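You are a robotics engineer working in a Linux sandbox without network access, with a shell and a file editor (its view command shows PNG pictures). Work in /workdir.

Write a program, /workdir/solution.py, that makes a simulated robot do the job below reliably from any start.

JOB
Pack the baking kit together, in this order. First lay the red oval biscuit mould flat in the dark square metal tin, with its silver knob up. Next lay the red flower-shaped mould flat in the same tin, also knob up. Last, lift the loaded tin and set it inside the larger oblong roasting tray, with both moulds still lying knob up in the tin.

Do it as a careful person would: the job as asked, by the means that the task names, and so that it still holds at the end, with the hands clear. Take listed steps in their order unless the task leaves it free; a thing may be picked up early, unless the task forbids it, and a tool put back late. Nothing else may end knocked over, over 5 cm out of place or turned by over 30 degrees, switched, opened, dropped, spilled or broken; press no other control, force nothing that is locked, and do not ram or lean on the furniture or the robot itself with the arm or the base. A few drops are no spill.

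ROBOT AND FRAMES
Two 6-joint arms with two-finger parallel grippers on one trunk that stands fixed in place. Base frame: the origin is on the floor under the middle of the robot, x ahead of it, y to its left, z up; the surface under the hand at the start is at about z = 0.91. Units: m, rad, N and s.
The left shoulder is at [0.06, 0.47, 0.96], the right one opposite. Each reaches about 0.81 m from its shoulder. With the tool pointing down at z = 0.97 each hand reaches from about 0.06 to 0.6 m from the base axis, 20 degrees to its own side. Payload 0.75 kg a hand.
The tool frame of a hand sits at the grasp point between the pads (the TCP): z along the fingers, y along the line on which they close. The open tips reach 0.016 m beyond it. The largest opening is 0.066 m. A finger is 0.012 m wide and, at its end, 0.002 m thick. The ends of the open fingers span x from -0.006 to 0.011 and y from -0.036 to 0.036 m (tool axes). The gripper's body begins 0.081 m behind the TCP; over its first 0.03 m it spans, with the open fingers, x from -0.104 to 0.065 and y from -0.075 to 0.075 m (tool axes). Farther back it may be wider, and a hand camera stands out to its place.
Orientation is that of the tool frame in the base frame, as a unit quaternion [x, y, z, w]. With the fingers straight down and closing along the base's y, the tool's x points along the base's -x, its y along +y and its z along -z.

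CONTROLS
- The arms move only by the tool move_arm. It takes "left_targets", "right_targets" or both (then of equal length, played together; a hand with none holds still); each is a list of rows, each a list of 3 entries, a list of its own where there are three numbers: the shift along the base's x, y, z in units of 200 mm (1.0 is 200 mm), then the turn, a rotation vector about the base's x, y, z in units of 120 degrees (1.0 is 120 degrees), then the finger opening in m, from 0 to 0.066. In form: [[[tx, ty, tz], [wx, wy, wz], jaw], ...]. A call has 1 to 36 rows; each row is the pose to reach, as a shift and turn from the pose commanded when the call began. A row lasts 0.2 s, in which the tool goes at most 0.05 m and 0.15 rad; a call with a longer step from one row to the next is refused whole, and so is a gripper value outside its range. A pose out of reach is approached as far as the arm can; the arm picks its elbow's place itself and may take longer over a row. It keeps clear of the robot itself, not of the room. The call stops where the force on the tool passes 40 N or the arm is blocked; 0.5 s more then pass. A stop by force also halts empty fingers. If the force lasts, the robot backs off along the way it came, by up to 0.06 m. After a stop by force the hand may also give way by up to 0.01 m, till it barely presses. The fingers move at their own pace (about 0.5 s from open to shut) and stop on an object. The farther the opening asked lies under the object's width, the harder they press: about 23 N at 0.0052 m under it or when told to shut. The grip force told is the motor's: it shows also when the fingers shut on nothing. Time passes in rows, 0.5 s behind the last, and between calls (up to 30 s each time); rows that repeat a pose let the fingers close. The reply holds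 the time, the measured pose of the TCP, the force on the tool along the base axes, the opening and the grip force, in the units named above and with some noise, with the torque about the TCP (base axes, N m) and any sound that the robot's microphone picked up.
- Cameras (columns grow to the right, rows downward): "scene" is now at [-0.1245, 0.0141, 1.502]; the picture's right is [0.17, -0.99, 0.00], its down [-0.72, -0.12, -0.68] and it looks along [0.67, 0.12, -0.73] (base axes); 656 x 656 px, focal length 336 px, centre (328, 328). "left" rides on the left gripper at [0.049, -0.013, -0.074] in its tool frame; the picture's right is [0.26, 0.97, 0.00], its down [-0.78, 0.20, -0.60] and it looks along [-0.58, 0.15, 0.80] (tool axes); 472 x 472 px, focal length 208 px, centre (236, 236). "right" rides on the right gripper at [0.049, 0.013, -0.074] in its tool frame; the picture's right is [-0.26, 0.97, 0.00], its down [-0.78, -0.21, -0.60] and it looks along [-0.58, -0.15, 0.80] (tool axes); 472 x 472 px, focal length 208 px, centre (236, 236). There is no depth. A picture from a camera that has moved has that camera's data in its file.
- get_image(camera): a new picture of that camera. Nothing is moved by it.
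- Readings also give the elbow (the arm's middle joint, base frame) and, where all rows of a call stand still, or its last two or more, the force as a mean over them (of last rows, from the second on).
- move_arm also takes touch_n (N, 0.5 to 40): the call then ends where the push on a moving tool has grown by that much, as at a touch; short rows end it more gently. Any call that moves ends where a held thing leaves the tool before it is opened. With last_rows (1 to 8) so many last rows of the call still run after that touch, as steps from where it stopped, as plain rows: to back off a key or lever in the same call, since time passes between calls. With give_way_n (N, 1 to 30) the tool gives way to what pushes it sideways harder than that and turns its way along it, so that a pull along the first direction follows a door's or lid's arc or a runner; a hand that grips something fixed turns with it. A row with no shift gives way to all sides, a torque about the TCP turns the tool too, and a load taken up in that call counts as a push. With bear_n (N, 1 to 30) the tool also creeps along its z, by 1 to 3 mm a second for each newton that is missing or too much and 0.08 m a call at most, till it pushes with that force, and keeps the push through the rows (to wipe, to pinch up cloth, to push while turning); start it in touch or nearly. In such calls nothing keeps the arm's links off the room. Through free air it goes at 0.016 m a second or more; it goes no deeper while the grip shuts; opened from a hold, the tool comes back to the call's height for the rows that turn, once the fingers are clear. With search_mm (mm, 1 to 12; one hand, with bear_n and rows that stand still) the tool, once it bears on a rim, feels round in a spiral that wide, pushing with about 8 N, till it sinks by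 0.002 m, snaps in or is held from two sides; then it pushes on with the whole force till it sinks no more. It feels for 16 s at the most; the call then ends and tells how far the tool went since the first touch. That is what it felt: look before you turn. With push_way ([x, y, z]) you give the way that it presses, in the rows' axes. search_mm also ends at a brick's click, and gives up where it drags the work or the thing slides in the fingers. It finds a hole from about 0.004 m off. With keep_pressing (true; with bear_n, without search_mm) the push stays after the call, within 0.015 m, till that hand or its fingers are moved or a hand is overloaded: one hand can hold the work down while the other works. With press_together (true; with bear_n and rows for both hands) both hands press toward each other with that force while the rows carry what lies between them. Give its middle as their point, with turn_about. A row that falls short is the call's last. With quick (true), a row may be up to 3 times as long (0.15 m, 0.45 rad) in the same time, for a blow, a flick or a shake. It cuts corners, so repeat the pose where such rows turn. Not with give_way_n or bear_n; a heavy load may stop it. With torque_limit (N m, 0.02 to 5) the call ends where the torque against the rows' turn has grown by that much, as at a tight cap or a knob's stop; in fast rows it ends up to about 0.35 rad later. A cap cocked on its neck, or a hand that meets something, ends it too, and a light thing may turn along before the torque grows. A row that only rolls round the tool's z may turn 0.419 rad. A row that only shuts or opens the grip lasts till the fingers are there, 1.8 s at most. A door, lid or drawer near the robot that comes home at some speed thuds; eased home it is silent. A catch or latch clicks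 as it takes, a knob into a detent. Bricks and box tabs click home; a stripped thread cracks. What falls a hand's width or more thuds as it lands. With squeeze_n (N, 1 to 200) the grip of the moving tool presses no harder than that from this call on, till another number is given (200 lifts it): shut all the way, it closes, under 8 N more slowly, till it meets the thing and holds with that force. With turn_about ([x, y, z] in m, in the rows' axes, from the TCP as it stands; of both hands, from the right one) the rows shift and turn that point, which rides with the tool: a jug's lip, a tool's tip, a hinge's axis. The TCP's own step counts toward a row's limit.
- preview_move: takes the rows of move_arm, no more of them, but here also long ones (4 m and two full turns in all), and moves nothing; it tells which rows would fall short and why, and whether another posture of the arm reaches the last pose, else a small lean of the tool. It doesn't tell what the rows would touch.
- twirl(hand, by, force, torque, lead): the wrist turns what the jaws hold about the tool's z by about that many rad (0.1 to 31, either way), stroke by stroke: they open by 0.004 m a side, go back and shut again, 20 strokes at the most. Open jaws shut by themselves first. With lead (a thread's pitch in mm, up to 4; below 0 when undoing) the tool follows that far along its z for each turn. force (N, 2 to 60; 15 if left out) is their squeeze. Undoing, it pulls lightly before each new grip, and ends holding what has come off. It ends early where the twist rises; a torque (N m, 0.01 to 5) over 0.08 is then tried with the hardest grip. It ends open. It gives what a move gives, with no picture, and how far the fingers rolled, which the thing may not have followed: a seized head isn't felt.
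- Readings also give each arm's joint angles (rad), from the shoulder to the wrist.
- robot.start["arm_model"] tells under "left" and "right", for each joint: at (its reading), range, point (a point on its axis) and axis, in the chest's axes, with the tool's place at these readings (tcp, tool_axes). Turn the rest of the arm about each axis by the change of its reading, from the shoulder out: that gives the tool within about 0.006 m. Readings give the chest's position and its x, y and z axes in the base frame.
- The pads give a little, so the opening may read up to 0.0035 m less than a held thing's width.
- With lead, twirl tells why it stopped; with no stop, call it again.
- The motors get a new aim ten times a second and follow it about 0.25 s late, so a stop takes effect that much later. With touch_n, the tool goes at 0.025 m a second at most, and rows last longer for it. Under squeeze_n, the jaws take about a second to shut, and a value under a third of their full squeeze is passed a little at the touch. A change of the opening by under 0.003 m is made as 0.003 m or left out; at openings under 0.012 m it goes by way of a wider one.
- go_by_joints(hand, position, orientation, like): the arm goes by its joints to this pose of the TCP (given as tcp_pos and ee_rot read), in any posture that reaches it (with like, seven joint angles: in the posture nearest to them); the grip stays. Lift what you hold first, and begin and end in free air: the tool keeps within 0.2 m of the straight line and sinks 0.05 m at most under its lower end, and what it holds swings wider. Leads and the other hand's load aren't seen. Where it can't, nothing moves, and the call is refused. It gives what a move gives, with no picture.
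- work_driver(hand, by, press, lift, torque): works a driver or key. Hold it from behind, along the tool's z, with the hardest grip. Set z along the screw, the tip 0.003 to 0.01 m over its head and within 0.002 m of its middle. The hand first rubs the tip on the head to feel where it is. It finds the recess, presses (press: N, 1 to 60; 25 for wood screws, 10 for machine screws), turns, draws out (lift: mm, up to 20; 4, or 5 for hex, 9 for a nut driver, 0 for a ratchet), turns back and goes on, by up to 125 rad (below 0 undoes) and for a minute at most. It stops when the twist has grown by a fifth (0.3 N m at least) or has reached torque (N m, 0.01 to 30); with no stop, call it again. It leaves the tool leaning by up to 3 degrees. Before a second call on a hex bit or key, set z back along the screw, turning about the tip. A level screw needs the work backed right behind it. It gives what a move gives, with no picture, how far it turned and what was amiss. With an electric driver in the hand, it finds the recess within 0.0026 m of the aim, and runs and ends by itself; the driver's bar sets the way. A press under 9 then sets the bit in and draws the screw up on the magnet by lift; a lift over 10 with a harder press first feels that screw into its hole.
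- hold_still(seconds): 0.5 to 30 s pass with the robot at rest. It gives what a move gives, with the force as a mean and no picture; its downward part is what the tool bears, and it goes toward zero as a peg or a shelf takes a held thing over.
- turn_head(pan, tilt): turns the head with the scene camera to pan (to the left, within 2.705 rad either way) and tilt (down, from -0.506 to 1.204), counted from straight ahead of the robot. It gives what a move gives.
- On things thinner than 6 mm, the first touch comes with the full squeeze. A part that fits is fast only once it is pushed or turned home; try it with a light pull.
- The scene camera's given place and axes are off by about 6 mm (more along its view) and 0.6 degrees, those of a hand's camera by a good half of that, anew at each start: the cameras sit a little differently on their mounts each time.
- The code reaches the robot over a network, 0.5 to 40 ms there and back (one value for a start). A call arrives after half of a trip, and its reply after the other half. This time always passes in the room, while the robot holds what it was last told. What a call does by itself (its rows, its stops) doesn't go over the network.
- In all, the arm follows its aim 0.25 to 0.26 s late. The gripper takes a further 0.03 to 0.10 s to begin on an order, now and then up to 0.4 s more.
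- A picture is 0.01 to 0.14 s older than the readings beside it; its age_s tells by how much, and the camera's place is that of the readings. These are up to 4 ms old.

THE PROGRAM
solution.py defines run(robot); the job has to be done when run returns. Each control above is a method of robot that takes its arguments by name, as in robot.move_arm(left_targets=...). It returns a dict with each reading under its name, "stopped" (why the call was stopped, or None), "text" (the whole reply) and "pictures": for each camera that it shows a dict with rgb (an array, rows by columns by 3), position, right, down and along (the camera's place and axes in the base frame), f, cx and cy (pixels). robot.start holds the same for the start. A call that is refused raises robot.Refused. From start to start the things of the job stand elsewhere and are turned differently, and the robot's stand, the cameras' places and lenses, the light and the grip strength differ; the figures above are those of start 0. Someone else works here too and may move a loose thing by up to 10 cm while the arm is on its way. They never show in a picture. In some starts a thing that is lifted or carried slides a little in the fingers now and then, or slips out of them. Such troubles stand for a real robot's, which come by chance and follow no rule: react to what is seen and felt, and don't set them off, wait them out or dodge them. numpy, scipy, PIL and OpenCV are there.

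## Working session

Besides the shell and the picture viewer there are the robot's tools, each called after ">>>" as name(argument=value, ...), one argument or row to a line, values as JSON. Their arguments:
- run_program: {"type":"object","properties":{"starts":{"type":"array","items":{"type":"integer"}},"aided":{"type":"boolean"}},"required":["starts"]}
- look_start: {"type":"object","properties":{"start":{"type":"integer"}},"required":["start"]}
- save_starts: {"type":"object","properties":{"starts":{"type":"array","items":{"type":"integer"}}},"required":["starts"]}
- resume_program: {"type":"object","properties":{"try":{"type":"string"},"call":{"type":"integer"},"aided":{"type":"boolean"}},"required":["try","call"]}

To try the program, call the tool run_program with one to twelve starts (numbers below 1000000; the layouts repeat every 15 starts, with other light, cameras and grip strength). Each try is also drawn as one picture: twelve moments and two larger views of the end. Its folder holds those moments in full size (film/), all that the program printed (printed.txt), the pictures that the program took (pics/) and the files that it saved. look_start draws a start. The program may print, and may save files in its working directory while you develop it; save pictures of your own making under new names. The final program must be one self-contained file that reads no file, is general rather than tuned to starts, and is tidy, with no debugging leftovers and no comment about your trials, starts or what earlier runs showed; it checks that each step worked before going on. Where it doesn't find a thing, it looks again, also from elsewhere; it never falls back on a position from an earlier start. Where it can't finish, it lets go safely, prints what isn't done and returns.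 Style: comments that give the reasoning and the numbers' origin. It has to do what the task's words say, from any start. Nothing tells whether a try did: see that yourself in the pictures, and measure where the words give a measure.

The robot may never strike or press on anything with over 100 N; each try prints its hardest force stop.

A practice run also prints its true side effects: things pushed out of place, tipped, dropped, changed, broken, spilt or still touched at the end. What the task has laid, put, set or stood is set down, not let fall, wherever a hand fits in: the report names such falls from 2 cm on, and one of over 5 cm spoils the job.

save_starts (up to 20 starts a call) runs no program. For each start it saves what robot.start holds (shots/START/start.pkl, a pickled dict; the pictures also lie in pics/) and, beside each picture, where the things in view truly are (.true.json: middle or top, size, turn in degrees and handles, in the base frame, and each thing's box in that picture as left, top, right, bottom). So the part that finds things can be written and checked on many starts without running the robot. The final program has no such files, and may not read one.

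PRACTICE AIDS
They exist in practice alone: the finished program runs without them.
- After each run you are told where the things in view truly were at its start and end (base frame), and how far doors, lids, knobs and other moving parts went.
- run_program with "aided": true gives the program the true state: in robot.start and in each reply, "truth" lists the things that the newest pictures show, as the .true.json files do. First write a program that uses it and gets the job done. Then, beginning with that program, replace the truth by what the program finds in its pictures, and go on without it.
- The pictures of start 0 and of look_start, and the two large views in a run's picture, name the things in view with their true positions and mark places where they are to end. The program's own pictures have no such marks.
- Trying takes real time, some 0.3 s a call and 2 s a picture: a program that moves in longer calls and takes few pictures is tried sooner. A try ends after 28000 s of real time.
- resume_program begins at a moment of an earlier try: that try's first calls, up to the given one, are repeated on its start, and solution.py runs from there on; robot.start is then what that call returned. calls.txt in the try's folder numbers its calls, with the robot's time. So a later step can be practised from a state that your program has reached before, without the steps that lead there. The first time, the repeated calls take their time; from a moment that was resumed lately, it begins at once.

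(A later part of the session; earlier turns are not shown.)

```bash
cd /workdir; cat dev/p1_head.py dev/p2_vision.py
```

```text
"""Pack the baking kit: oval mould, then flower mould, into the tin; then the tin into the tray.

The scene camera finds the things to about a centimetre. Before every grasp and every
set-down a hand camera measures them again, relative to the fingers, which cancels the errors
of the arm's readings and shows whether someone has moved them. After every step the hands
withdraw and a new survey decides what is to be done next, so a slip is simply made good.

Poses are 4 x 4 matrices in the base frame. A thing's own frame lies in the middle of its
underside, with z up. Units: m, rad, N.
"""
from collections import namedtuple
from contextlib import suppress
from itertools import permutations

import cv2
import numpy as np
from numpy.linalg import inv
from scipy.optimize import least_squares
from scipy.spatial.transform import Rotation

# ---------------------------------------------------------------------------------------------
# The things. Sizes are those of the kit itself; no position is assumed.
# ---------------------------------------------------------------------------------------------
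COUNTER = 0.91                                   # height of the work surface (task statement)
Pan = namedtuple("Pan", "name half height")      # half: half the outer length and width
TIN = Pan("tin", (0.100, 0.100), 0.040)
TRAY = Pan("tray", (0.160, 0.120), 0.050)
WALL, FLOOR, CORNER = 0.003, 0.004, 0.018        # both pans: wall, floor, corner radius
OVAL, FLOWER = "oval mould", "flower mould"
MOULD_RADIUS = 0.035                             # either plate fits into this circle
PLATE, KNOB_TOP, KNOB_RADIUS = 0.013, 0.030, 0.008

# ---------------------------------------------------------------------------------------------
# Geometry
# ---------------------------------------------------------------------------------------------
UP = np.array([0.0, 0.0, 1.0])


def turn(vector):
    return Rotation.from_rotvec(vector).as_matrix()


def turn_between(a, b):
    """Rotation vector, in base axes, that takes pose a's orientation to pose b's."""
    return Rotation.from_matrix(b[:3, :3] @ a[:3, :3].T).as_rotvec()


def pose(position, axes=np.eye(3)):
    matrix = np.eye(4)
    matrix[:3, :3], matrix[:3, 3] = axes, position
    return matrix


def flat(xy, yaw=0.0, z=COUNTER):
    return pose([xy[0], xy[1], z], turn(yaw * UP))


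def level(frame, height=0.0):
    """The same pose, but level and at a height over the counter."""
    return flat(frame[:2, 3], yaw_of(frame), COUNTER + height)


def shifted(frame, by):
    return pose(frame[:3, 3] + by, frame[:3, :3])


def turned(frame, vector, pivot):
    axes = turn(vector)
    return pose(pivot - axes @ pivot, axes) @ frame


def to_base(frame, points):
    return np.asarray(points) @ frame[:3, :3].T + frame[:3, 3]


def to_local(frame, points):
    return (np.asarray(points) - frame[:3, 3]) @ frame[:3, :3]


def yaw_of(frame):
    return np.arctan2(frame[1, 0] - frame[0, 1], frame[0, 0] + frame[1, 1])


def tilt_of(frame):
    return np.arccos(np.clip(frame[2, 2], -1, 1))


def apart(a, b):
    """Horizontal distance between two poses."""
    return np.linalg.norm(a[:2, 3] - b[:2, 3])


def wrap(angle, period=2 * np.pi):
    return (angle + period / 2) % period - period / 2


def unit(vectors):
    return vectors / (np.linalg.norm(vectors, axis=-1, keepdims=True) + 1e-12)


def outside(pan, frame, points):
    """How far points lie outside a pan's walls, seen along its z; negative within."""
    over = np.abs(to_local(frame, points)[..., :2]) - pan.half
    return np.linalg.norm(np.maximum(over, 0), axis=-1) + np.minimum(over.max(-1), 0)


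def walls(pan, count):
    """Points along the straight part of each wall's foot, their outward normals and wall index."""
    points, normals = [], []
    for k in range(4):
        normal = turn(k * np.pi / 2 * UP)[:, 0]
        run = np.linspace(-1, 1, count)[:, None] * (pan.half[1 - k % 2] - CORNER)
        points.append(normal * pan.half[k % 2] + run * np.cross(UP, normal))
        normals.append(np.tile(normal, (count, 1)))
    return np.concatenate(points), np.concatenate(normals), np.repeat(np.arange(4), count)


def box(xs, ys, zs):
    return np.array([[x, y, z] for x in xs for y in ys for z in zs], float)


def corners(pan, frame):
    """A pan's eight corners; every other one, from the first on, lies on its underside."""
    length, width = pan.half
    return to_base(frame, box((-length, length), (-width, width), (0, pan.height)))


def ahead(heading):
    return np.stack([np.cos(heading), np.sin(heading), 0 * heading], -1)


def plate_radius(kind, angle):
    """A mould's outline: an ellipse of 71 x 51 mm, or six petals of 67 mm from tip to tip."""
    if kind == OVAL:
        return 1 / np.hypot(np.cos(angle) / 0.0354, np.sin(angle) / 0.0255)
    return 0.0298 + 0.0035 * np.cos(6 * angle)


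# ---------------------------------------------------------------------------------------------
# Pictures
# ---------------------------------------------------------------------------------------------
class View:
    """A picture with its camera's pose, and a mask of what the robot's own parts hide."""

    def __init__(self, picture):
        axes = np.column_stack([picture[k] for k in ("right", "down", "along")])
        self.camera = pose(picture["position"], axes)
        self.f, self.centre = picture["f"], np.array([picture["cx"], picture["cy"]])
        rgb = np.asarray(picture["rgb"], np.float32)
        # Steps in a logarithm don't depend on exposure or colour cast. Green is stressed since
        # the counter is greener than the pans and fingers even where it is just as dark.
        # Taking off a blurred copy removes soft shadows and leaves the sharp edges.
        tone = np.log(rgb + 8) @ np.float32([-0.3, 1.6, -0.3])
        self.tone = cv2.GaussianBlur(tone, (0, 0), 0.8) - cv2.GaussianBlur(tone, (0, 0), 4)
        self.tray_tone = self.tone
        self.rgb = rgb * rgb[..., 1].mean() / rgb.mean((0, 1))            # without the colour cast
        # As a ratio, a mould's red is much the same in shade (0.6) and in glare (0.3 to 0.4).
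        redness = np.log((self.rgb[..., 0] + 20) / (self.rgb[..., 1] + 20))
        self.redness = cv2.GaussianBlur(redness, (0, 0), 0.5)
        self.free = np.ones(self.tone.shape, np.float32)

    @property
    def eye(self):
        return self.camera[:3, 3]

    def project(self, points):
        local = to_local(self.camera, points)
        return self.centre + self.f * local[..., :2] / np.maximum(local[..., 2:], 0.004)

    def rays(self, pixels):
        xy = (pixels - self.centre) / self.f
        return unit(np.concatenate([xy, np.ones_like(xy[..., :1])], -1) @ self.camera[:3, :3].T)

    def on_level(self, pixels, z):
        rays = self.rays(pixels)
        return self.eye + rays * (z - self.eye[2]) / np.minimum(rays[..., 2:], -1e-3)

    def along_sight(self, frame, rise):
        """A pose slid along the line of sight, which a picture tells least, till it has risen so."""
        ray = frame[:3, 3] - self.eye
        return shifted(frame, ray * rise / ray[2])

    def on_counter(self, frame):
        return level(self.along_sight(frame, COUNTER - frame[2, 3]))

    def tells_apart(self, frame, last):
        """Whether a thing is seen farther from its last place than two fits differ (12 mm)."""
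        return last is None or apart(self.on_counter(frame), self.on_counter(last)) > 0.012

    def hide(self, solid, margin):
        """Mask the convex hull of some points, widened by `margin` pixels."""
        hull = cv2.convexHull(np.clip(self.project(solid), -9999, 9999).astype(np.int32))
        cv2.fillConvexPoly(self.free, hull, 0)
        cv2.polylines(self.free, [hull], True, 0, 2 * margin)


def sample(image, pixels):
    """Bilinear look-up, zero off the picture. Pixel centres lie at half-integers."""
    grid = np.clip(pixels - 0.5, -9, 9999).astype(np.float32).reshape(len(pixels), -1, 2)
    return cv2.remap(image, grid, None, cv2.INTER_LINEAR).reshape(pixels.shape[:-1])


# ---------------------------------------------------------------------------------------------
# Fitting known outlines (pans, fingers) to the edges in pictures
# ---------------------------------------------------------------------------------------------
# Edge points in a thing's frame. Seen along `tangent`, the brighter side is on the right.
Edges = namedtuple("Edges", "image point tangent weight side")
# evidence: how many points lie on a step; score: their share of those in sight; support: the
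# same for each side, NaN if that is out of sight.
Fit = namedtuple("Fit", "pose evidence score support")
CLEAR_STEP = 0.12                                # a step in tone several times the grain
FOUND = 0.5                                      # least score: clear steps on half of the outline
# Doubt in a pan's pose before a fit (x, y, z and the turns about them), from the stated errors
# of the scene camera and of an arm's readings.
SCENE_DOUBT = np.array([0.012, 0.012, 0.012, 0.02, 0.02, 0.04])
ARM_DOUBT = np.array([0.012, 0.012, 0.008, 0.04, 0.04, 0.05])


def edge_pixels(view, points, tangents):
    """Where edge points appear, and the picture direction towards their brighter side."""
    pixels = view.project(points)
    way = unit(view.project(points + 0.001 * tangents) - pixels)
    return pixels, np.stack([-way[..., 1], way[..., 0]], -1)


def edge_steps(view, tone, pixels, normals, reach):
    """The step in tone across each edge point, saturating at 1, and whether it is in sight."""
    bright, dark = pixels + reach * normals, pixels - reach * normals
    seen = sample(view.free, bright) * sample(view.free, dark) > 0.99
    return np.tanh((sample(tone, bright) - sample(tone, dark)) / CLEAR_STEP) * seen, seen


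def snap(view, outlines, guess, pivot, spread, offset, reaches):
    """Pull an outline on to the strongest edges near it (robust Gauss-Newton steps).

    `offset` is a shift and a turn about `pivot` from the guess. `spread` is its expected size,
    which holds the directions that the picture leaves open.
    """
    for reach in reaches:
        frame = shifted(turned(guess, offset[3:], pivot), offset[:3])
        rows, gaps, weights = [], [], []
        for edges in outlines:
            points = to_base(frame, edges.point)
            pixels, normals = edge_pixels(view, points, edges.tangent @ frame[:3, :3].T)
            run = np.arange(-reach, reach + 0.1, 0.2)
            line, across = pixels[:, None] + run[:, None] * normals[:, None], normals[:, None]
            rise = sample(edges.image, line + across) - sample(edges.image, line - across)
            rise *= sample(view.free, line + across) * sample(view.free, line - across) > 0.99
            best = np.argmax(rise * (1 - 0.3 * (run / (reach + 2)) ** 2), 1)
            slope = np.stack([((view.project(points + 1e-5 * axis) - pixels) * normals).sum(1) / 1e-5
                              for axis in np.eye(3)], 1)
            rows.append(np.hstack([slope, np.cross(points - pivot - offset[:3], slope)]))
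            gaps.append(run[best])
            weights.append(edges.weight * np.clip(rise.max(1) / CLEAR_STEP, 0, 1) ** 2
                           * (best > 0) * (best < len(run) - 1) * (sample(view.free, pixels) > 0.99))
        rows, gaps, weights = map(np.concatenate, (rows, gaps, weights))
        step = np.zeros(6)
        for _ in range(3):
            # Neighbouring points err together, so each counts only as a 2 px measurement.
            weight = weights / (1 + ((gaps - rows @ step) / (0.35 * reach)) ** 2) / 2 ** 2
            step = np.linalg.solve(rows.T @ (rows * weight[:, None]) + np.diag(spread ** -2.0),
                                   rows.T @ (weight * gaps) - offset / spread ** 2)
        offset = offset + step
    return offset


def fit_edges(view, outlines, guess, spread, pivot, reach):
    """The pose near `guess` in which some outlines agree best with the picture.

    Many poses drawn from `spread` are rated coarsely (to `reach` pixels); the best are refined.
    """
    spread = np.asarray(spread, float)
    offsets = np.random.default_rng(0).normal(0, spread, (2500, 6))
    turns, rating = turn(offsets[:, 3:]).transpose(0, 2, 1), 0
    for edges in outlines:
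        points = (to_base(guess, edges.point) - pivot) @ turns + pivot + offsets[:, None, :3]
        pixels, normals = edge_pixels(view, points, edges.tangent @ guess[:3, :3].T @ turns)
        blurred = cv2.GaussianBlur(edges.image, (0, 0), reach / 3)
        rating = rating + edge_steps(view, blurred, pixels, normals, 0.6 * reach)[0] @ edges.weight
    weight = np.concatenate([edges.weight for edges in outlines])
    side = np.concatenate([edges.side for edges in outlines])
    fits = []
    for offset in [np.zeros(6), *offsets[np.argsort(-rating)[:12]]]:
        offset = snap(view, outlines, guess, pivot, spread, offset, np.geomspace(reach, 2, 5))
        frame = shifted(turned(guess, offset[3:], pivot), offset[:3])
        steps, seen = np.hstack([
            edge_steps(view, edges.image, *edge_pixels(view, to_base(frame, edges.point),
                                                       edges.tangent @ frame[:3, :3].T), 1.5)
            for edges in outlines])
        found, shown = np.bincount(side, steps * weight), np.bincount(side, seen * weight)
        fits.append(Fit(frame, found.sum() - 0.5 * np.sum((offset / spread) ** 2),
                        found.sum() / max(shown.sum(), 1), found / np.where(shown >= 4, shown, np.nan)))
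    return likeliest(fits)


def likeliest(fits):
    return max(fits, key=lambda fit: fit.evidence)


def pan_edges(pan, frame, view):
    """Each wall shows as a dark band between its rim and its foot.

    One border of the band is the pan's silhouette. The other lies against the pan's own floor,
    is fainter and vanishes when the wall is seen edge on, so it counts for less.
    """
    foot, normal, side = walls(pan, 24)
    facing = ((to_local(frame, view.eye) - foot) * normal).sum(1, keepdims=True) > 0
    # Measured in close pictures: the rim's light line begins 1.2 mm in; the rounded foot shows
    # 3 mm in and up from outside, and 4 mm in and 11 mm up from inside.
    rim = foot + pan.height * UP - 0.0012 * normal
    silhouette = np.where(facing, foot + 0.003 * (UP - normal), rim)
    inner = np.where(facing, rim, foot + 0.011 * UP - 0.004 * normal)
    tangent = np.cross(UP, normal)
    pixels, across = edge_pixels(view, to_base(frame, silhouette), tangent @ frame[:3, :3].T)
    band = ((pixels - view.project(to_base(frame, inner))) * across).sum(1)
    weight = np.where(facing[:, 0], 0.5, 0.15) * np.clip(band / 2 - 1, 0, 1)
    return Edges(view.tray_tone if pan is TRAY else view.tone, np.vstack([silhouette, inner]),
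                 np.vstack([tangent, -tangent]), np.r_[np.ones(len(foot)), weight], np.r_[side, side])


def plate_edges(kind, place, frame, view):
    """The border of the red of a mould that lies at `place` in a pan."""
    angle = np.radians(np.arange(0, 360, 10))
    outline = to_base(place, plate_radius(kind, angle)[:, None] * ahead(angle))
    tangent = unit(np.roll(outline, -3, 0) - np.roll(outline, 3, 0))      # over a whole petal
    facing = ((to_local(frame, view.eye) - outline) * np.cross(tangent, UP)).sum(1, keepdims=True) > 0
    return Edges(view.redness, outline + np.where(facing, 0.001, PLATE) * UP, -tangent,
                 np.ones(len(angle)), np.full(len(angle), 4))


def fit_pan(view, pan, guess, spread, pivot=None, reach=4, load=None):
    """Fit a pan. Dark on dark it hardly shows, but its `load` (places of moulds by kind) does."""
    outlines = [pan_edges(pan, guess, view)]
    outlines += [plate_edges(kind, place, guess, view) for kind, place in (load or {}).items()]
    return fit_edges(view, outlines, guess, spread, guess[:3, 3] if pivot is None else pivot, reach)


def hide_tray(view, tray):
    """Mask the tray's rim and its near walls: three of its walls would pass for the tin's."""
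    foot, normal, _ = walls(TRAY, 2)
    for ends, way in zip(foot.reshape(4, 2, 3), normal[::2]):
        facing = (to_local(tray, view.eye) - ends[0]) @ way > 0
        view.hide(to_base(tray, np.vstack([ends + TRAY.height * UP] + [ends] * int(facing))), 1)


# One finger in the tool frame, y counted from its pad. The outline near the tip was
# triangulated from hand pictures at several openings; it agrees with the stated finger sizes.
FINGER_OUTLINE = np.array([[0.0142, 0.0144, -0.014], [0.0085, 0.0004, 0.016],
                           [-0.0016, 0.0001, 0.016], [-0.0121, 0.0030, -0.014]])
FINGER = np.vstack([FINGER_OUTLINE, box((-0.028, 0.021), (0.004, 0.046), (-0.042, -0.07))])
TIP = np.array([0.0035, 0.0, 0.016])             # middle of the edge on which the fingers meet


def finger(points, gap, sign):
    return (points + [0, gap / 2, 0]) * [1, sign, 1]


def finger_edges(view, gap):
    points, tangents, sides = [], [], []
    for sign in (1, -1):
        corners = finger(FINGER_OUTLINE, gap, sign)
        for a, b, count in zip(corners, corners[1:], (12, 6, 12)):
            points.append(np.linspace(a, b, count + 2)[1:-1])
            tangents.append(np.tile(sign * unit(b - a), (count, 1)))
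            sides.append(np.full(count, len(sides)))
    sides = np.concatenate(sides)
    return Edges(view.tone, np.vstack(points), np.vstack(tangents), np.ones(len(sides)), sides)


# ---------------------------------------------------------------------------------------------
# Finding the pans in the scene camera's picture
# ---------------------------------------------------------------------------------------------
CELL = 0.004                                     # about one of its pixels on the counter
GROUND = box(np.arange(250) * CELL, np.arange(-225, 225) * CELL, [COUNTER]).reshape(250, 450, 3)
MOVED = 0.14                                     # a thing may be moved by 10 cm; plus camera error


def in_workspace(points, near=None):
    """Whether points lie in the strip that the arms (0.81 m long) could work on, and near a pose."""
    x, y = points[..., 0], points[..., 1]
    close = near is None or np.hypot(x - near[0, 3], y - near[1, 3]) < MOVED
    return (x > 0.18) & (x < 0.82) & (np.abs(y) < 0.68) & close


class Overview(View):
    """A view that the counter mostly fills, so that the tray can be told from it by colour."""

    def __init__(self, picture):
        super().__init__(picture)
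        # Glare makes the counter brighter but less green. With greenness counting 12 times as
        # much as brightness the two cancel, and all of the tray lies 0.65 or more below it.
        shade = np.log(cv2.GaussianBlur(self.rgb, (0, 0), 1.3) + 8) @ np.float32([-5.67, 12.34, -5.67])
        usual = np.percentile(sample(shade, self.project(GROUND))[in_workspace(GROUND)], 60)
        self.like_tray = np.tanh((np.float32(usual) - 0.5 - shade) / 0.15)
        self.tray_tone = self.tone - np.float32(0.1) * self.like_tray

    def tray_footprint(self):
        """For each ground cell: could the tray stand there (1) or not (-1), or is it hidden (0)?"""
        return np.min([sample(self.like_tray * self.free, self.project(GROUND + z * UP))
                       for z in (0.003, TRAY.height)], 0)


def tray_pattern(frame, ground):
    """Weights of the ground cells under the tray, and of a band around it."""
    beyond = outside(TRAY, frame, ground)
    within, around = beyond < CELL / 2, (beyond > CELL) & (beyond < 0.022)
    return np.float32(within / within.sum()), np.float32(around / around.sum())


def scan_for_tray(footprint, near=None):
    """(match, pose) of the tray: the share of it that shows, less that of a like-coloured surround."""
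    peaks = []
    for yaw in np.radians(np.arange(0, 180, 2)):
        within, around = tray_pattern(flat(GROUND[55, 55], yaw), GROUND[:111, :111])
        match = cv2.filter2D(footprint, -1, within) - cv2.filter2D(footprint.clip(0), -1, around)
        if near is not None:                     # a lone corner fits either way round
            match -= 0.02 * abs(wrap(yaw - yaw_of(near), np.pi))
        i, j = np.unravel_index(np.argmax(np.where(in_workspace(GROUND, near), match, -1)), match.shape)
        peaks.append((match[i, j], flat(GROUND[i, j], yaw)))
    return max(peaks, key=lambda peak: peak[0])


def find_tray(view, last=None):
    """The tray's pose, or `last` itself unless another pose matches clearly better."""
    footprint, needed = view.tray_footprint(), 0.5          # the tin could make up just 0.5
    if last is not None:
        within, around = tray_pattern(last, GROUND)
        needed = np.sum(footprint * within - footprint.clip(0) * around) + 0.06   # a shift of 1 cm
    match, guess = scan_for_tray(footprint, last)
    if match < needed:
        return last
    found = fit_pan(view, TRAY, guess, SCENE_DOUBT / 2, reach=3).pose
    return found if view.tells_apart(found, last) else last


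def scan_for_tin(view, near=None):
    """The likeliest poses of the tin, whose floor shines in any shade while its walls are dark.

    The picture is redrawn from above, at the height of the rim and of the foot, for every 3
    degrees of yaw. Walls then run along rows and columns, where box filters add up their edges.
    """
    axis, half, peaks = np.arange(-200, 200) * CELL, TIN.half[0], []
    grid = box(axis, axis, [0.0]).reshape(400, 400, 3)
    length = 2 * round((half - CORNER) / CELL) + 1
    for yaw in np.radians(np.arange(-45, 45, 3)) + (0 if near is None else yaw_of(near)):
        frame = flat(GROUND.mean((0, 1)), yaw)
        ground, eye = to_base(frame, grid), to_local(frame, view.eye)
        maps = [view.project(ground + z * UP) for z in (0.003, TIN.height)]
        tones = [np.where(sample(view.free, m) > 0.99, sample(view.tone, m), np.nan) for m in maps]
        sides = []
        for k in (0, 1):
            foot, rim = (np.nan_to_num(np.tanh((np.roll(t, -1, k) - np.roll(t, 1, k)) / CLEAR_STEP))
                         for t in tones)
            for sign in (1, -1):
                step = sign * np.where(sign * (eye[k] - grid[..., k]) > 0, foot, rim)
                step = cv2.blur(step, (1, length) if k else (length, 1))
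                step = cv2.dilate(step, np.ones((3, 3)))       # a cell's play for camera error
                sides.append(np.roll(step, -sign * round(half / CELL), k))
        rating = cv2.blur((np.mean(sides, 0) + 0.5 * np.min(sides, 0)) * in_workspace(ground, near), (3, 3))
        for _ in range(2):
            i, j = np.unravel_index(np.argmax(rating), rating.shape)
            peaks.append((rating[i, j], flat(ground[i, j], yaw)))
            cv2.circle(rating, (int(j), int(i)), 6, 0, -1)
    found = []
    for _, frame in sorted(peaks, key=lambda peak: -peak[0]):
        if all(apart(frame, other) > 0.02 or abs(wrap(yaw_of(frame) - yaw_of(other), np.pi / 2)) > 0.2
               for other in found):
            found.append(frame)
    return found[:5]


def find_tin(view, last=None, load=None):
    """The pose of the tin on the counter, or `last` itself unless it is seen elsewhere."""
    fits = [] if last is None else [fit_pan(view, TIN, last, SCENE_DOUBT / 4, load=load)]
    # There is no need to search if three quarters of its outline, or of its load's, are in place.
    if not fits or np.nanmax([fits[0].score, *fits[0].support[4:]]) < 0.75:
        fits += [fit_pan(view, TIN, guess, SCENE_DOUBT, load=load)
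                 for guess in scan_for_tin(view, last)]
    best = likeliest(fits)
    return best.pose if best.score > FOUND and view.tells_apart(best.pose, last) else last


def levelling(view, pans):
    """The likeliest correction of the scene camera's pose that puts these pans on the counter."""
    feet = np.vstack([corners(pan, frame)[::2] for pan, frame in pans])
    rows = np.hstack([np.tile(UP, (len(feet), 1)), np.cross(feet - view.eye, UP)])
    # The feet are fitted to some 4 mm; the camera is stated to be off by 6 mm and 0.01 rad.
    stiffness = np.diag((0.004 / np.repeat([0.006, 0.01], 3)) ** 2)
    fix = np.linalg.solve(rows.T @ rows + stiffness, rows.T @ (COUNTER - feet[:, 2]))
    return shifted(turned(np.eye(4), fix[3:], view.eye), fix[:3])
```

```bash
cd /workdir; cat dev/p3_mould.py dev/p4_arm.py
```

```text
# ---------------------------------------------------------------------------------------------
# Finding the moulds
# ---------------------------------------------------------------------------------------------
# pose and misfit (mean distance of the seen border from the fitted one), for each kind of mould
Mould = namedtuple("Mould", "pose misfit knob_up")


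def red_patches(view):
    """Two readings of the border (outer and round holes) of each plain red patch.

    A dim red fringe may be a plate's shaded side or its mirror image in a pan. Redness as a
    ratio takes the fringe in; as a difference it leaves it out.
    """
    red, green, blue = np.moveaxis(view.rgb, -1, 0)
    difference = cv2.GaussianBlur(red - green, (0, 0), 0.5)
    pink = cv2.GaussianBlur(np.log((blue + 20) / (green + 20)) - 0.4 * view.redness, (0, 0), 1) > 0
    count, labels, stats, _ = cv2.connectedComponentsWithStats(np.uint8((view.redness > 0.18) & ~pink))
    for k in range(1, count):
        if stats[k, cv2.CC_STAT_AREA] >= 20:
            patch = labels == k
            if abs(np.median((blue - green)[patch])) < 0.28 * np.median(difference[patch]):   # not orange
                yield [trace(image, patch) for image in (view.redness, difference)]


def single_patches(view):
    """The same, but a patch as long as two moulds that touch (0.11 or more) is cut in two."""
    for borders in red_patches(view):
        grounds = [view.on_level(border, COUNTER + PLATE) for border in borders]
        along = np.linalg.eigh(np.cov(grounds[0].T))[1][:, -1]
        low, high = np.percentile(grounds[0] @ along, [0, 100])
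        yield borders
        for sign in (1, -1) if 0.105 < high - low < 0.2 else ():
            yield [border[sign * (ground @ along - (low + high) / 2) > 0.003]
                   for border, ground in zip(borders, grounds)]


def trace(image, patch):
    """The line round a patch where an image falls to half, found on a threefold enlargement."""
    near = cv2.dilate(patch.astype(np.uint8), np.ones((7, 7), np.uint8))
    left, top, width, height = cv2.boundingRect(near)
    large = cv2.resize((image * near)[top:top + height, left:left + width], None, fx=3, fy=3)
    lines, _ = cv2.findContours((large > 0.5 * np.median(image[patch])).astype(np.uint8),
                                cv2.RETR_LIST, cv2.CHAIN_APPROX_NONE)
    return (np.vstack(lines)[:, 0] + 0.5) / 3 + [left, top]


def border_misses(kind, frame, eye, rays):
    """By how much sight rays miss the border of the red: the plate's outline less the knob's."""
    start, ways = to_local(frame, eye), rays @ frame[:3, :3]
    slant = ways[:, :2] / np.minimum(ways[:, 2:], -0.05)

    def crossings(low, high):
        return start[:2] + (np.linspace(low, high, 9)[:, None, None] - start[2]) * slant

    x, y = np.moveaxis(crossings(0.001, PLATE), -1, 0)
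    knob = np.linalg.norm(crossings(PLATE, KNOB_TOP), axis=-1).min(0) - KNOB_RADIUS
    return np.maximum((np.hypot(x, y) - plate_radius(kind, np.arctan2(y, x))).min(0), -knob)


def fit_mould(view, border, guess, spread):
    """Fit both kinds of mould to a border. Gives the pose and the misfit of each kind."""
    rays = view.rays(border[::max(1, len(border) // 90)])
    grain = max(0.0005, 0.5 * np.linalg.norm(guess[:3, 3] - view.eye) / view.f)   # half a pixel

    def placed(x):
        return pose(guess[:3, 3] + x[:3], turn([x[3], x[4], 0]) @ guess[:3, :3] @ turn(x[5] * UP))

    def residuals(x, kind):
        misses = border_misses(kind, placed(x), view.eye, rays) / grain
        return np.r_[0.5 * np.sign(misses) * np.sqrt(np.log1p(misses ** 2)), x[2:5] / spread]

    misfit, poses = {}, {}
    for kind, yaws in ((OVAL, (0, 1.05, 2.1)), (FLOWER, (0, 0.35, 0.7))):
        best = min((least_squares(residuals, [0, 0, 0, 0, 0, yaw], args=(kind,), max_nfev=30,
                                  x_scale=[0.005] * 3 + [0.1] * 3, ftol=1e-3) for yaw in yaws),
                   key=lambda result: result.cost)
        poses[kind] = placed(best.x)
        misses = np.abs(border_misses(kind, poses[kind], view.eye, rays))
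        misfit[kind] = np.minimum(misses, 0.005).mean()
    return poses, misfit


def find_moulds(view, pans, spread):
    """All red patches on the counter that have a mould's size.

    `pans` lists (pan, pose) whose walls may hide a part of them. `spread` is the doubt in a
    mould's height and its two tilts.
    """
    inside_picture = cv2.erode(view.free, np.ones((5, 5)), borderValue=0)
    moulds = []
    for borders in single_patches(view):
        fits = []
        for border in borders:
            ground = view.on_level(border, COUNTER + PLATE)
            middle = (ground.min(0) + ground.max(0)) / 2
            own = sample(inside_picture, border) > 0.99
            for pan, frame in pans:              # a border along a rim is the rim's, not its own
                rim = view.on_level(border, frame[2, 3] + pan.height)
                own &= np.abs(outside(pan, frame, rim)) > 0.005
            if in_workspace(middle) and 0.03 < np.ptp(ground, axis=0).max() < 0.16 and own.mean() > 0.5:
                fits.append(fit_mould(view, border[own], pose(middle - PLATE * UP), spread))
        if not fits:
            continue
        poses, misfit = min(fits, key=lambda fit: min(fit[1].values()))
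        # The knob stands before the red plate and is not red itself.
        knob = view.project(to_base(poses[min(misfit, key=misfit.get)], [[0, 0, KNOB_TOP - 0.006]]))
        knob_up = sample(view.redness, knob)[0] < np.median(sample(view.redness, border))
        moulds.append(Mould(poses, misfit, knob_up))
    return moulds


# ---------------------------------------------------------------------------------------------
# The arms
# ---------------------------------------------------------------------------------------------
UPPER_ARM, FOREARM, HAND = 0.306, 0.300, 0.200   # link lengths of the robot's arm model
REACH = 0.595                                    # shoulder to wrist, 11 mm short of stretched
OPEN = 0.066
# The rest of the hand, in the tool frame: finger rail, camera, and the bracket on its back.
RAIL = box((-0.025, 0.040), (-0.075, 0.075), (-0.081, -0.111))
CAMERA = np.vstack([box([0.057], (-0.025, 0.025), [-0.067]), box([0.066], (-0.025, 0.025), [-0.082])])
BRACKET = box((-0.104, 0.0), (-0.03, 0.03), (-0.081, -0.14))


class Setback(Exception):
    """A step went otherwise than planned; look again before going on."""


def tool_axes(heading, lean):
    """Fingers down, camera looking along `heading`, finger tips swung that way by `lean`."""
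    return turn(heading * UP) @ turn([0, -lean, 0]) @ np.diag([-1.0, 1.0, -1.0])


def heading_of(tool):
    return np.arctan2(-tool[0, 1], tool[1, 1])


def tips_at(point, axes):
    return pose(point - axes @ TIP, axes)


class Arm:
    def __init__(self, robot, name, readings):
        self.robot, self.name, self.readings = robot, name, readings
        self.shoulder = np.add(readings["chest position"], robot.start["arm_model"][name]["point"][1])
        self.side = np.sign(self.shoulder[1])
        self.jaw = OPEN
        self.mount = None                        # the camera's error on its mount, once measured
        self.skew = np.eye(4)                    # how the tool is truly turned from its reading
        self.offset = np.zeros(3)                # and shifted
        self.support = None                      # tool pose at which the held thing last stood

    @property
    def reading(self):
        return pose(self.readings[self.name + "_tcp_pos"],
                    Rotation.from_quat(self.readings[self.name + "_ee_rot"]).as_matrix())

    @property
    def tool(self):
        return shifted(self.reading @ self.skew, self.offset)

    @property
    def gap(self):
        return self.readings[self.name + "_finger_gap"]

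    @property
    def holding(self):
        """The thinnest thing to be held, the tin's wall, reads 2.5 mm."""
        return self.jaw == 0 and self.gap > 0.001

    def bearing(self, point):
        return np.arctan2(point[1] - self.shoulder[1], point[0] - self.shoulder[0])

    def wrist(self, tool):
        return to_base(tool @ self.skew.T, [0, 0, -HAND]) - self.offset

    def swivel(self, tool):
        """How far the hand is turned about the vertical from the way that the arm points."""
        return wrap(heading_of(tool) - self.bearing(self.wrist(tool)))

    def stretch(self, tool):
        """Distance from shoulder to wrist for a tool pose; infinite if the wrist can't do it."""
        x, y, z = self.wrist(tool) - self.shoulder
        out = np.hypot(x, y)
        length = np.hypot(out, z)
        if out < 0.12 or length > UPPER_ARM + FOREARM or abs(self.swivel(tool)) > 2.2:
            return np.inf
        rise = np.arctan2(z, out) - np.arccos((length ** 2 + FOREARM ** 2 - UPPER_ARM ** 2)
                                              / (2 * length * FOREARM))
        forearm = np.array([x / out * np.cos(rise), y / out * np.cos(rise), np.sin(rise)])
        # The wrist is singular when straight and has its stop at 2.2 rad.
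        return length if 0.2 < np.arccos(forearm @ tool[:3, 2]) < 2.08 else np.inf

    def within_reach(self, tool):
        """The pose, drawn in towards the shoulder as far as needed (for poses in free air)."""
        wrist = self.wrist(tool) - self.shoulder
        excess = np.hypot(*wrist[:2]) - np.sqrt((REACH - 0.005) ** 2 - wrist[2] ** 2)
        return shifted(tool, -max(excess, 0) * unit(wrist * [1, 1, 0]))

    def send(self, rows):
        reply = self.robot.move_arm(**{self.name + "_targets": rows})
        self.readings.update(reply)
        if reply["stopped"]:
            raise Setback(f"the {self.name} arm stopped: {reply['stopped']}")
        if self.jaw == 0 and not self.holding:
            raise Setback(f"the {self.name} hand is empty")

    def way(self, start, goal, share):
        """A pose on the straight way between two; it turns the way that the wrist can follow."""
        yaw = heading_of(goal) - heading_of(start)
        swing = self.swivel(goal) - self.swivel(start)
        yaw = swing + wrap(yaw - swing)
        rest = turn_between(start, turned(goal, -yaw * UP, goal[:3, 3]))
        return pose(start[:3, 3] + share * (goal[:3, 3] - start[:3, 3]),
                    turn(share * yaw * UP) @ turn(share * rest) @ start[:3, :3])

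    def move(self, goal, speed=0.15):
        """Go to a tool pose with a soft start and end, at a mean speed in m/s (0.15 at most).

        The rows are counted from the measured pose, so each call also makes up for what the
        soft joints lagged behind in the one before.
        """
        start = self.tool
        middle = self.way(start, goal, 0.5)
        angle = 2 * np.linalg.norm(turn_between(start, middle))
        # The eased rows peak at 1.5 times their mean step, and must stay under 0.05 m, 0.15 rad.
        count = int(max(np.linalg.norm(goal[:3, 3] - start[:3, 3]) / (0.2 * speed),
                        angle / min(0.09, speed), 1)) + 1
        if count > 36 or angle > 2.5:
            self.move(middle, speed)
            self.move(goal, speed)
            return
        rows = []
        for t in np.arange(1, count + 1) / count:
            step = self.way(start, goal, t * t * (3 - 2 * t))
            rows.append([((step[:3, 3] - start[:3, 3]) / 0.2).tolist(),
                         (turn_between(start, step) / np.radians(120)).tolist(), self.jaw])
        self.send(rows)

    def move_exactly(self, goal, speed=0.05, within=0.002):
        """Move, then work off what friction has left (a turn of 1 degree counts as 1.7 mm)."""
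        lags = []
        for _ in range(5):
            self.move(goal, speed)
            lags.append([(self.tool - goal)[:3, 3], turn_between(goal, self.tool)])
            miss, twist = np.linalg.norm(lags[-1], axis=1)
            if max(miss, 0.1 * twist) < within:
                break
        if miss > within + 0.008:
            # Something is in the way. Take the corrections back, or the hand would leap once free.
            shift, twist = np.sum(lags[:-1], 0)
            self.move(shifted(turned(self.tool, twist, self.tool[:3, 3]), shift), speed)
            raise Setback(f"the {self.name} hand stays {1000 * miss:.0f} mm off its aim")

    def set_jaw(self, opening):
        self.jaw = opening
        self.send([[[0, 0, 0], [0, 0, 0], opening]] * 4)    # the jaws may begin 0.5 s late

    def grip(self, tool, width, what):
        """Come down to a pose and shut the fingers on something of a known width."""
        self.move(shifted(tool, 0.01 * UP), 0.05)           # friction may let it go 10 mm too far
        self.move_exactly(tool)
        self.support = tool
        self.set_jaw(0.0)
        if abs(self.gap - width) > 0.005:                   # the pads give 3.5 mm
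            raise Setback(f"the fingers missed {what}")

    def set_down(self, tool, opening):
        """Lower the held thing to where it stands, let go and rise.

        Going on for 7 mm covers the doubt in the height; the soft joints make some 10 N of it.
        """
        self.support = tool
        self.move_exactly(shifted(tool, 0.012 * UP), within=0.004)
        with suppress(Setback):                             # a stop, too, means that it is down
            self.move(shifted(tool, -0.007 * UP), 0.03)
        self.set_jaw(opening)
        self.rise()

    def let_go(self):
        """Put back whatever is still in the hand, going over any rim on the way."""
        if self.holding:
            with suppress(Setback):
                if apart(self.tool, self.support) > 0.02:
                    self.rise(self.support[2, 3] + TRAY.height + 0.02)
                    self.move(self.within_reach(shifted(self.support, (TRAY.height + 0.02) * UP)), 0.08)
                self.set_down(self.support, self.gap + 0.02)
        if self.jaw == 0:
            self.set_jaw(min(self.gap + 0.025, OPEN))

    def rise(self, height=COUNTER + 0.11):
        """Go straight up; by default till the finger tips are 4 cm over the highest rim."""
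        if self.tool[2, 3] < height - 0.005:
            goal = shifted(self.tool, (height - self.tool[2, 3]) * UP)
            self.move_exactly(self.within_reach(goal), 0.08, 0.006)

    def park(self):
        """Rise clear, then rest beside the shoulder, out of the scene camera's way."""
        rest = pose(self.shoulder + [0.20, 0.12 * self.side, 0.16], tool_axes(0, 0))
        self.rise()
        self.skew, self.offset = np.eye(4), np.zeros(3)     # they hold only near their posture
        if apart(self.tool, rest) > 0.03:
            self.move(rest)

    def hover(self, point, heading):
        """Go to where the camera sees a whole pan around a point; lean if that is far away."""
        self.jaw = OPEN
        if self.mount is None:
            self.measure_mount()
        upright = pose(point - 0.04 * ahead(heading) + 0.18 * UP, tool_axes(heading, 0))
        for tilt in np.arange(0, 0.7, 0.05):
            tool = turned(upright, tilt * np.cross(ahead(self.bearing(point)), UP), point)
            if np.linalg.norm(self.wrist(tool) - self.shoulder) < REACH - 0.015:
                break
        self.move(self.within_reach(tool))

    def picture(self):
        """The hand camera's view in the tool frame."""
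        view = View(self.robot.get_image(camera=self.name)["pictures"][self.name])
        view.camera = inv(self.reading) @ view.camera
        return view

    def measure_mount(self):
        """Find the camera's error on its mount (up to 8 mm) from where it sees the fingers.

        A finger's edge vanishes before a background of its own shade, so the hand turns
        to other backgrounds until the whole outline has shown.
        """
        fits = []
        for heading in (0.0, 0.5, -0.6, 1.0):
            self.move(pose(self.tool[:3, 3], tool_axes(heading * self.side, 0)))
            view = self.picture()
            fits.append(fit_edges(view, [finger_edges(view, self.gap)], np.eye(4),
                                  [0.004] * 3 + [0.005] * 3, view.eye, 6))
            if fits[-1].support.min() > 0.8:
                break
        self.mount = inv(max(fits, key=lambda fit: fit.support.min()).pose)

    def look(self):
        """The hand camera's view. What is found in it is right relative to the tool's reading."""
        view, tool = self.picture(), self.tool
        view.camera = tool @ self.mount @ view.camera
        for sign in (1, -1):
            view.hide(to_base(tool, finger(FINGER, self.gap, sign)), 3)
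        return view

    def true_up(self, view, seen, known):
        """Correct the readings, and the view, such that a thing is seen where it is known to be."""
        fix = known @ inv(seen)
        tool, view.camera = fix @ self.tool, fix @ view.camera
        self.offset = tool[:3, 3] - self.reading[:3, 3]
        self.skew = inv(self.reading) @ shifted(tool, -self.offset)

    def hide_in(self, view):
        """Mask this arm in another camera's view."""
        tool, elbow = self.tool, np.array(self.readings[self.name + "_elbow"])
        for part in (RAIL, BRACKET, CAMERA, finger(FINGER, self.gap, 1), finger(FINGER, self.gap, -1)):
            view.hide(to_base(tool, part), 7)
        joints = [self.shoulder, elbow, *to_base(tool, [[0, 0, -HAND], [0, 0, -0.13]])]
        thickness = box(*[(-0.03, 0.03)] * 3)
        for a, b in zip(joints, joints[1:]):
            view.hide(np.vstack([a + thickness, b + thickness]), 7)
```

```bash
cd /workdir; cat dev/p5_plan.py
```

```text
# ---------------------------------------------------------------------------------------------
# Planning: which hand, which grip, and where to
# ---------------------------------------------------------------------------------------------
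KNOB_JAW, WALL_JAW = 0.044, 0.030                # openings that leave 14 mm on either side
TIN_LIFT = TRAY.height + 0.027                   # the loaded arm may sag by 15 mm unseen
FACE_SLOPE = 0.10                                # the fingers' inner faces part by this angle
Hold = namedtuple("Hold", "arm wall grip")       # grip: tool pose in the tin's frame
Leg = namedtuple("Leg", "hold goal")


def hand_points(gap):
    """Points along those edges of the hand that come lowest."""
    pairs = [(CAMERA[0], CAMERA[1]), (CAMERA[2], CAMERA[3]), (RAIL[4], RAIL[6]),
             (RAIL[0], RAIL[4]), (RAIL[2], RAIL[6])]
    for sign in (1, -1):
        for x in (-0.022, 0.020):
            pairs.append(finger(np.array([TIP, [x, 0.030, -0.042]]), gap, sign))
    return np.vstack([np.linspace(a, b, 9) for a, b in pairs])


def hand_is_clear(tool, gap, pans):
    """Whether the hand keeps 12 mm beside or 6 mm above the walls of these (pan, pose)."""
    points = to_base(tool, hand_points(gap))
    return not any(np.any((np.abs(outside(pan, frame, points)) < 0.012)
                          & (to_local(frame, points)[:, 2] < pan.height + 0.006))
                   for pan, frame in pans)


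def effort(arm, tool, lift=0.0):
    """Cost of working at a pose and `lift` above it. It climbs over the last 4 cm of reach."""
    stretch = max(arm.stretch(tool), arm.stretch(shifted(tool, lift * UP)))
    if stretch > REACH:
        return np.inf
    return 3 * max(0.0, 1 - (REACH - stretch) / 0.04) ** 2 + 0.15 * arm.swivel(tool) ** 2


def knob_grip(mould, heading, lean):
    """Tool pose with the finger tips on a mould's knob, 7 mm over its plate.

    A knob that is ahead of the tips would be squeezed out, one that is behind them is still
    between the leaning fingers, so the tips go a little past its axis.
    """
    swing = unit(np.cross(UP, mould[:3, 2])) * tilt_of(mould)
    past = 0.005 * np.sin(lean) * ahead(heading)
    return tips_at(to_base(mould, (PLATE + 0.007) * UP) + past, turn(swing) @ tool_axes(heading, lean))


def best_knob_grip(arm, mould, lean, pans):
    """(cost, heading) of the best way to have this hand on a mould's knob at this lean."""
    options = [(np.inf, 0.0)]
    for swivel in np.linspace(-1.5, 1.5, 13):
        heading = arm.bearing(mould[:3, 3]) + swivel
        tool = knob_grip(mould, heading, lean)
        cost = effort(arm, tool, 0.025)
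        if cost < np.inf and hand_is_clear(tool, KNOB_JAW, pans):
            options.append((cost, heading))
    return min(options)


def best_place(arm, lean, origin, goals, pans):
    """(cost, goal, tool pose) of the best of the goals for a mould that is held at this lean."""
    options = [(np.inf, None, None)]
    for goal in goals:
        cost, heading = best_knob_grip(arm, goal, lean, pans)
        options.append((cost + 2 * apart(origin, goal), goal, knob_grip(goal, heading, lean)))
    return min(options, key=lambda option: option[0])


def plan_mould(arms, mould, goals, pans):
    """The best (arm, heading, lean) to take a mould to one of the goals, or None.

    At a lean of 0.55 the hand hardly reaches past the mould into what stands behind it, while
    the camera still clears the rims. More lean gives more reach; at 1.05 the camera is only
    15 mm over the counter.
    """
    best, least = None, np.inf
    for arm in arms:
        for lean in (0.55, 0.6, 0.65, 0.45, 0.75, 0.35, 0.85, 0.25, 0.95, 1.05):
            cost, heading = best_knob_grip(arm, mould, lean, pans)
            cost += 6 * abs(lean - 0.55)
            if cost < least:
                cost += best_place(arm, lean, mould, goals, pans)[0]
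            if cost < least:
                best, least = (arm, heading, lean), cost
    return best


def places_in_tin(tin, other):
    """The roomiest places for a mould in the tin, given the other mould if that is in it.

    Two moulds on a diagonal, 36 mm off the middle either way, have 26 mm to spare all round,
    and keep the tin balanced.
    """
    if other is None:
        spots = box((-0.036, 0.036), (-0.036, 0.036), [FLOOR])
    else:
        spots = box(np.linspace(-0.054, 0.054, 19), np.linspace(-0.054, 0.054, 19), [FLOOR])
        room = np.minimum(TIN.half[0] - WALL - np.abs(spots[:, :2]).max(1) - MOULD_RADIUS,
                          np.linalg.norm((spots - to_local(tin, other[:3, 3]))[:, :2], axis=1)
                          - 2 * MOULD_RADIUS)
        spots = spots[[np.argmax(room)]]
    return [tin @ pose(spot) for spot in spots]


def places_on_the_way(arms, mould, other, pans):
    """Free places, towards the tin or in the tray, that the hand nearer to the tin reaches well."""
    tin, tray = dict(pans)[TIN], dict(pans)[TRAY]
    spots = np.vstack([box(*np.linspace(mould[:2, 3], tin[:2, 3], 9).T, [COUNTER]),
                       to_base(tray, box((-0.08, 0, 0.08), (-0.04, 0.04), [FLOOR]))])
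    room = np.min([np.linalg.norm(spots - other[:3, 3], axis=1) - MOULD_RADIUS,
                   outside(TIN, tin, spots), np.abs(outside(TRAY, tray, spots))], 0)
    return [pose(spot) for spot in spots[room > MOULD_RADIUS + 0.03]
            if best_knob_grip(nearer(arms, tin[:3, 3]), pose(spot), 0.55, pans)[0] < 2]


def nearer(arms, point):
    return min(arms, key=lambda arm: np.linalg.norm(arm.shoulder - point))


def wall_grip(wall, way, lean):
    """Tool pose, in the tin's frame, that pinches the middle of a wall and looks along it.

    The tin's weight is borne between the finger tips and the rim, so the tips go down to
    just over its rounded foot. The hand tilts outward till the inner finger lies flat on the
    wall; else the tin would sag by that angle.
    """
    axes = turn([0, FACE_SLOPE, 0]) @ tool_axes(way * np.pi / 2, lean)
    return flat([0, 0], wall * np.pi / 2, 0) @ tips_at([TIN.half[0] - WALL / 2, 0, 0.013], axes)


# Beyond a lean of 0.52 the hand's camera would come down on the rims.
WALL_GRIPS = [(wall, wall_grip(wall, way, lean))
              for wall in range(4) for way in (1, -1) for lean in (0.1, 0.25, 0.4, 0.52)]


def leaning(grip):
    """Cost of a grip's lean: upright fingers hold a wall best."""
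    return np.arccos(-grip[2, 2]) ** 2


def holds_on_tin(arms, tin, tray, moulds):
    """All (cost, hold) by which the tin can be lifted from where it lies."""
    holds = []
    for arm in arms:
        for wall, grip in WALL_GRIPS:
            tool = tin @ grip
            cost = effort(arm, tool, COUNTER + TIN_LIFT - tin[2, 3]) + leaning(grip)
            if cost < np.inf and hand_is_clear(tool, WALL_JAW, [(TRAY, tray)]):
                if all(apart(mould, tool) > MOULD_RADIUS + WALL_JAW / 2 for mould in moulds):
                    holds.append((cost, Hold(arm, wall, grip)))
    return holds


def seats_in_tray(arms, tray):
    """All (cost, leg) that end with the tin standing in the tray.

    There are just 17 mm beside the tin, but 57 mm before and behind it. So the gripped wall has
    to face one of the tray's ends; the outer finger takes up 35 mm there.
    """
    seats = []
    for arm in arms:
        for wall, grip in WALL_GRIPS:
            for end in (0, np.pi):
                for towards, extra in ((-0.015, 0.0), (0.0, 0.2), (0.01, 0.6)):
                    seat = tray @ flat([0, 0], end, FLOOR) @ flat([towards, 0], -wall * np.pi / 2, 0)
                    cost = effort(arm, seat @ grip, TIN_LIFT - FLOOR) + leaning(grip) + extra
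                    if cost < np.inf:
                        seats.append((cost, Leg(Hold(arm, wall, grip), seat)))
    return seats


def plan_tin(arms, holds, tin, tray):
    """The legs of the tin's way into the tray, beginning with one of the (cost, hold).

    With the fingers down an arm reaches only some 0.6 m. If that isn't enough for both ends of
    the way, the tin is passed in mid air to the other hand, which takes the opposite wall.
    """
    def turning(hold, start, end):
        return 0.3 * abs(hold.arm.swivel(end @ hold.grip) - hold.arm.swivel(start @ hold.grip))

    def passing(hold, end):
        """Cost of each meeting for one hand, which has to stay on its own side of the tin."""
        return np.array([effort(hold.arm, meeting @ hold.grip, 0.04) + turning(hold, meeting, end)
                         if hold.arm.side * (meeting @ hold.grip - meeting)[1, 3] > 0.03 else np.inf
                         for meeting in meetings])

    meetings = [flat([x, y], yaw, COUNTER + TIN_LIFT) for x in (0.30, 0.36) for y in (-0.06, 0, 0.06)
                for yaw in np.radians(np.arange(0, 360, 15))]
    seats = [(cost, leg, passing(*leg)) for cost, leg in seats_in_tray(arms, tray)]
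    options = []
    for lift_cost, hold in holds:
        giving = passing(hold, tin)
        for seat_cost, last, taking in seats:
            if last.hold.arm is hold.arm and last.hold.grip is hold.grip:
                options.append((lift_cost + seat_cost + turning(hold, tin, last.goal), [last]))
            elif last.hold.arm is not hold.arm and abs(last.hold.wall - hold.wall) == 2:
                k = np.argmin(giving + taking)
                options.append((lift_cost + seat_cost + giving[k] + taking[k] + 1.0,
                                [Leg(hold, meetings[k]), last]))
    cost, legs = min(options, key=lambda option: option[0], default=(np.inf, None))
    if cost == np.inf:
        raise Setback("no hand can bring the tin into the tray from where it is")
    return legs
```

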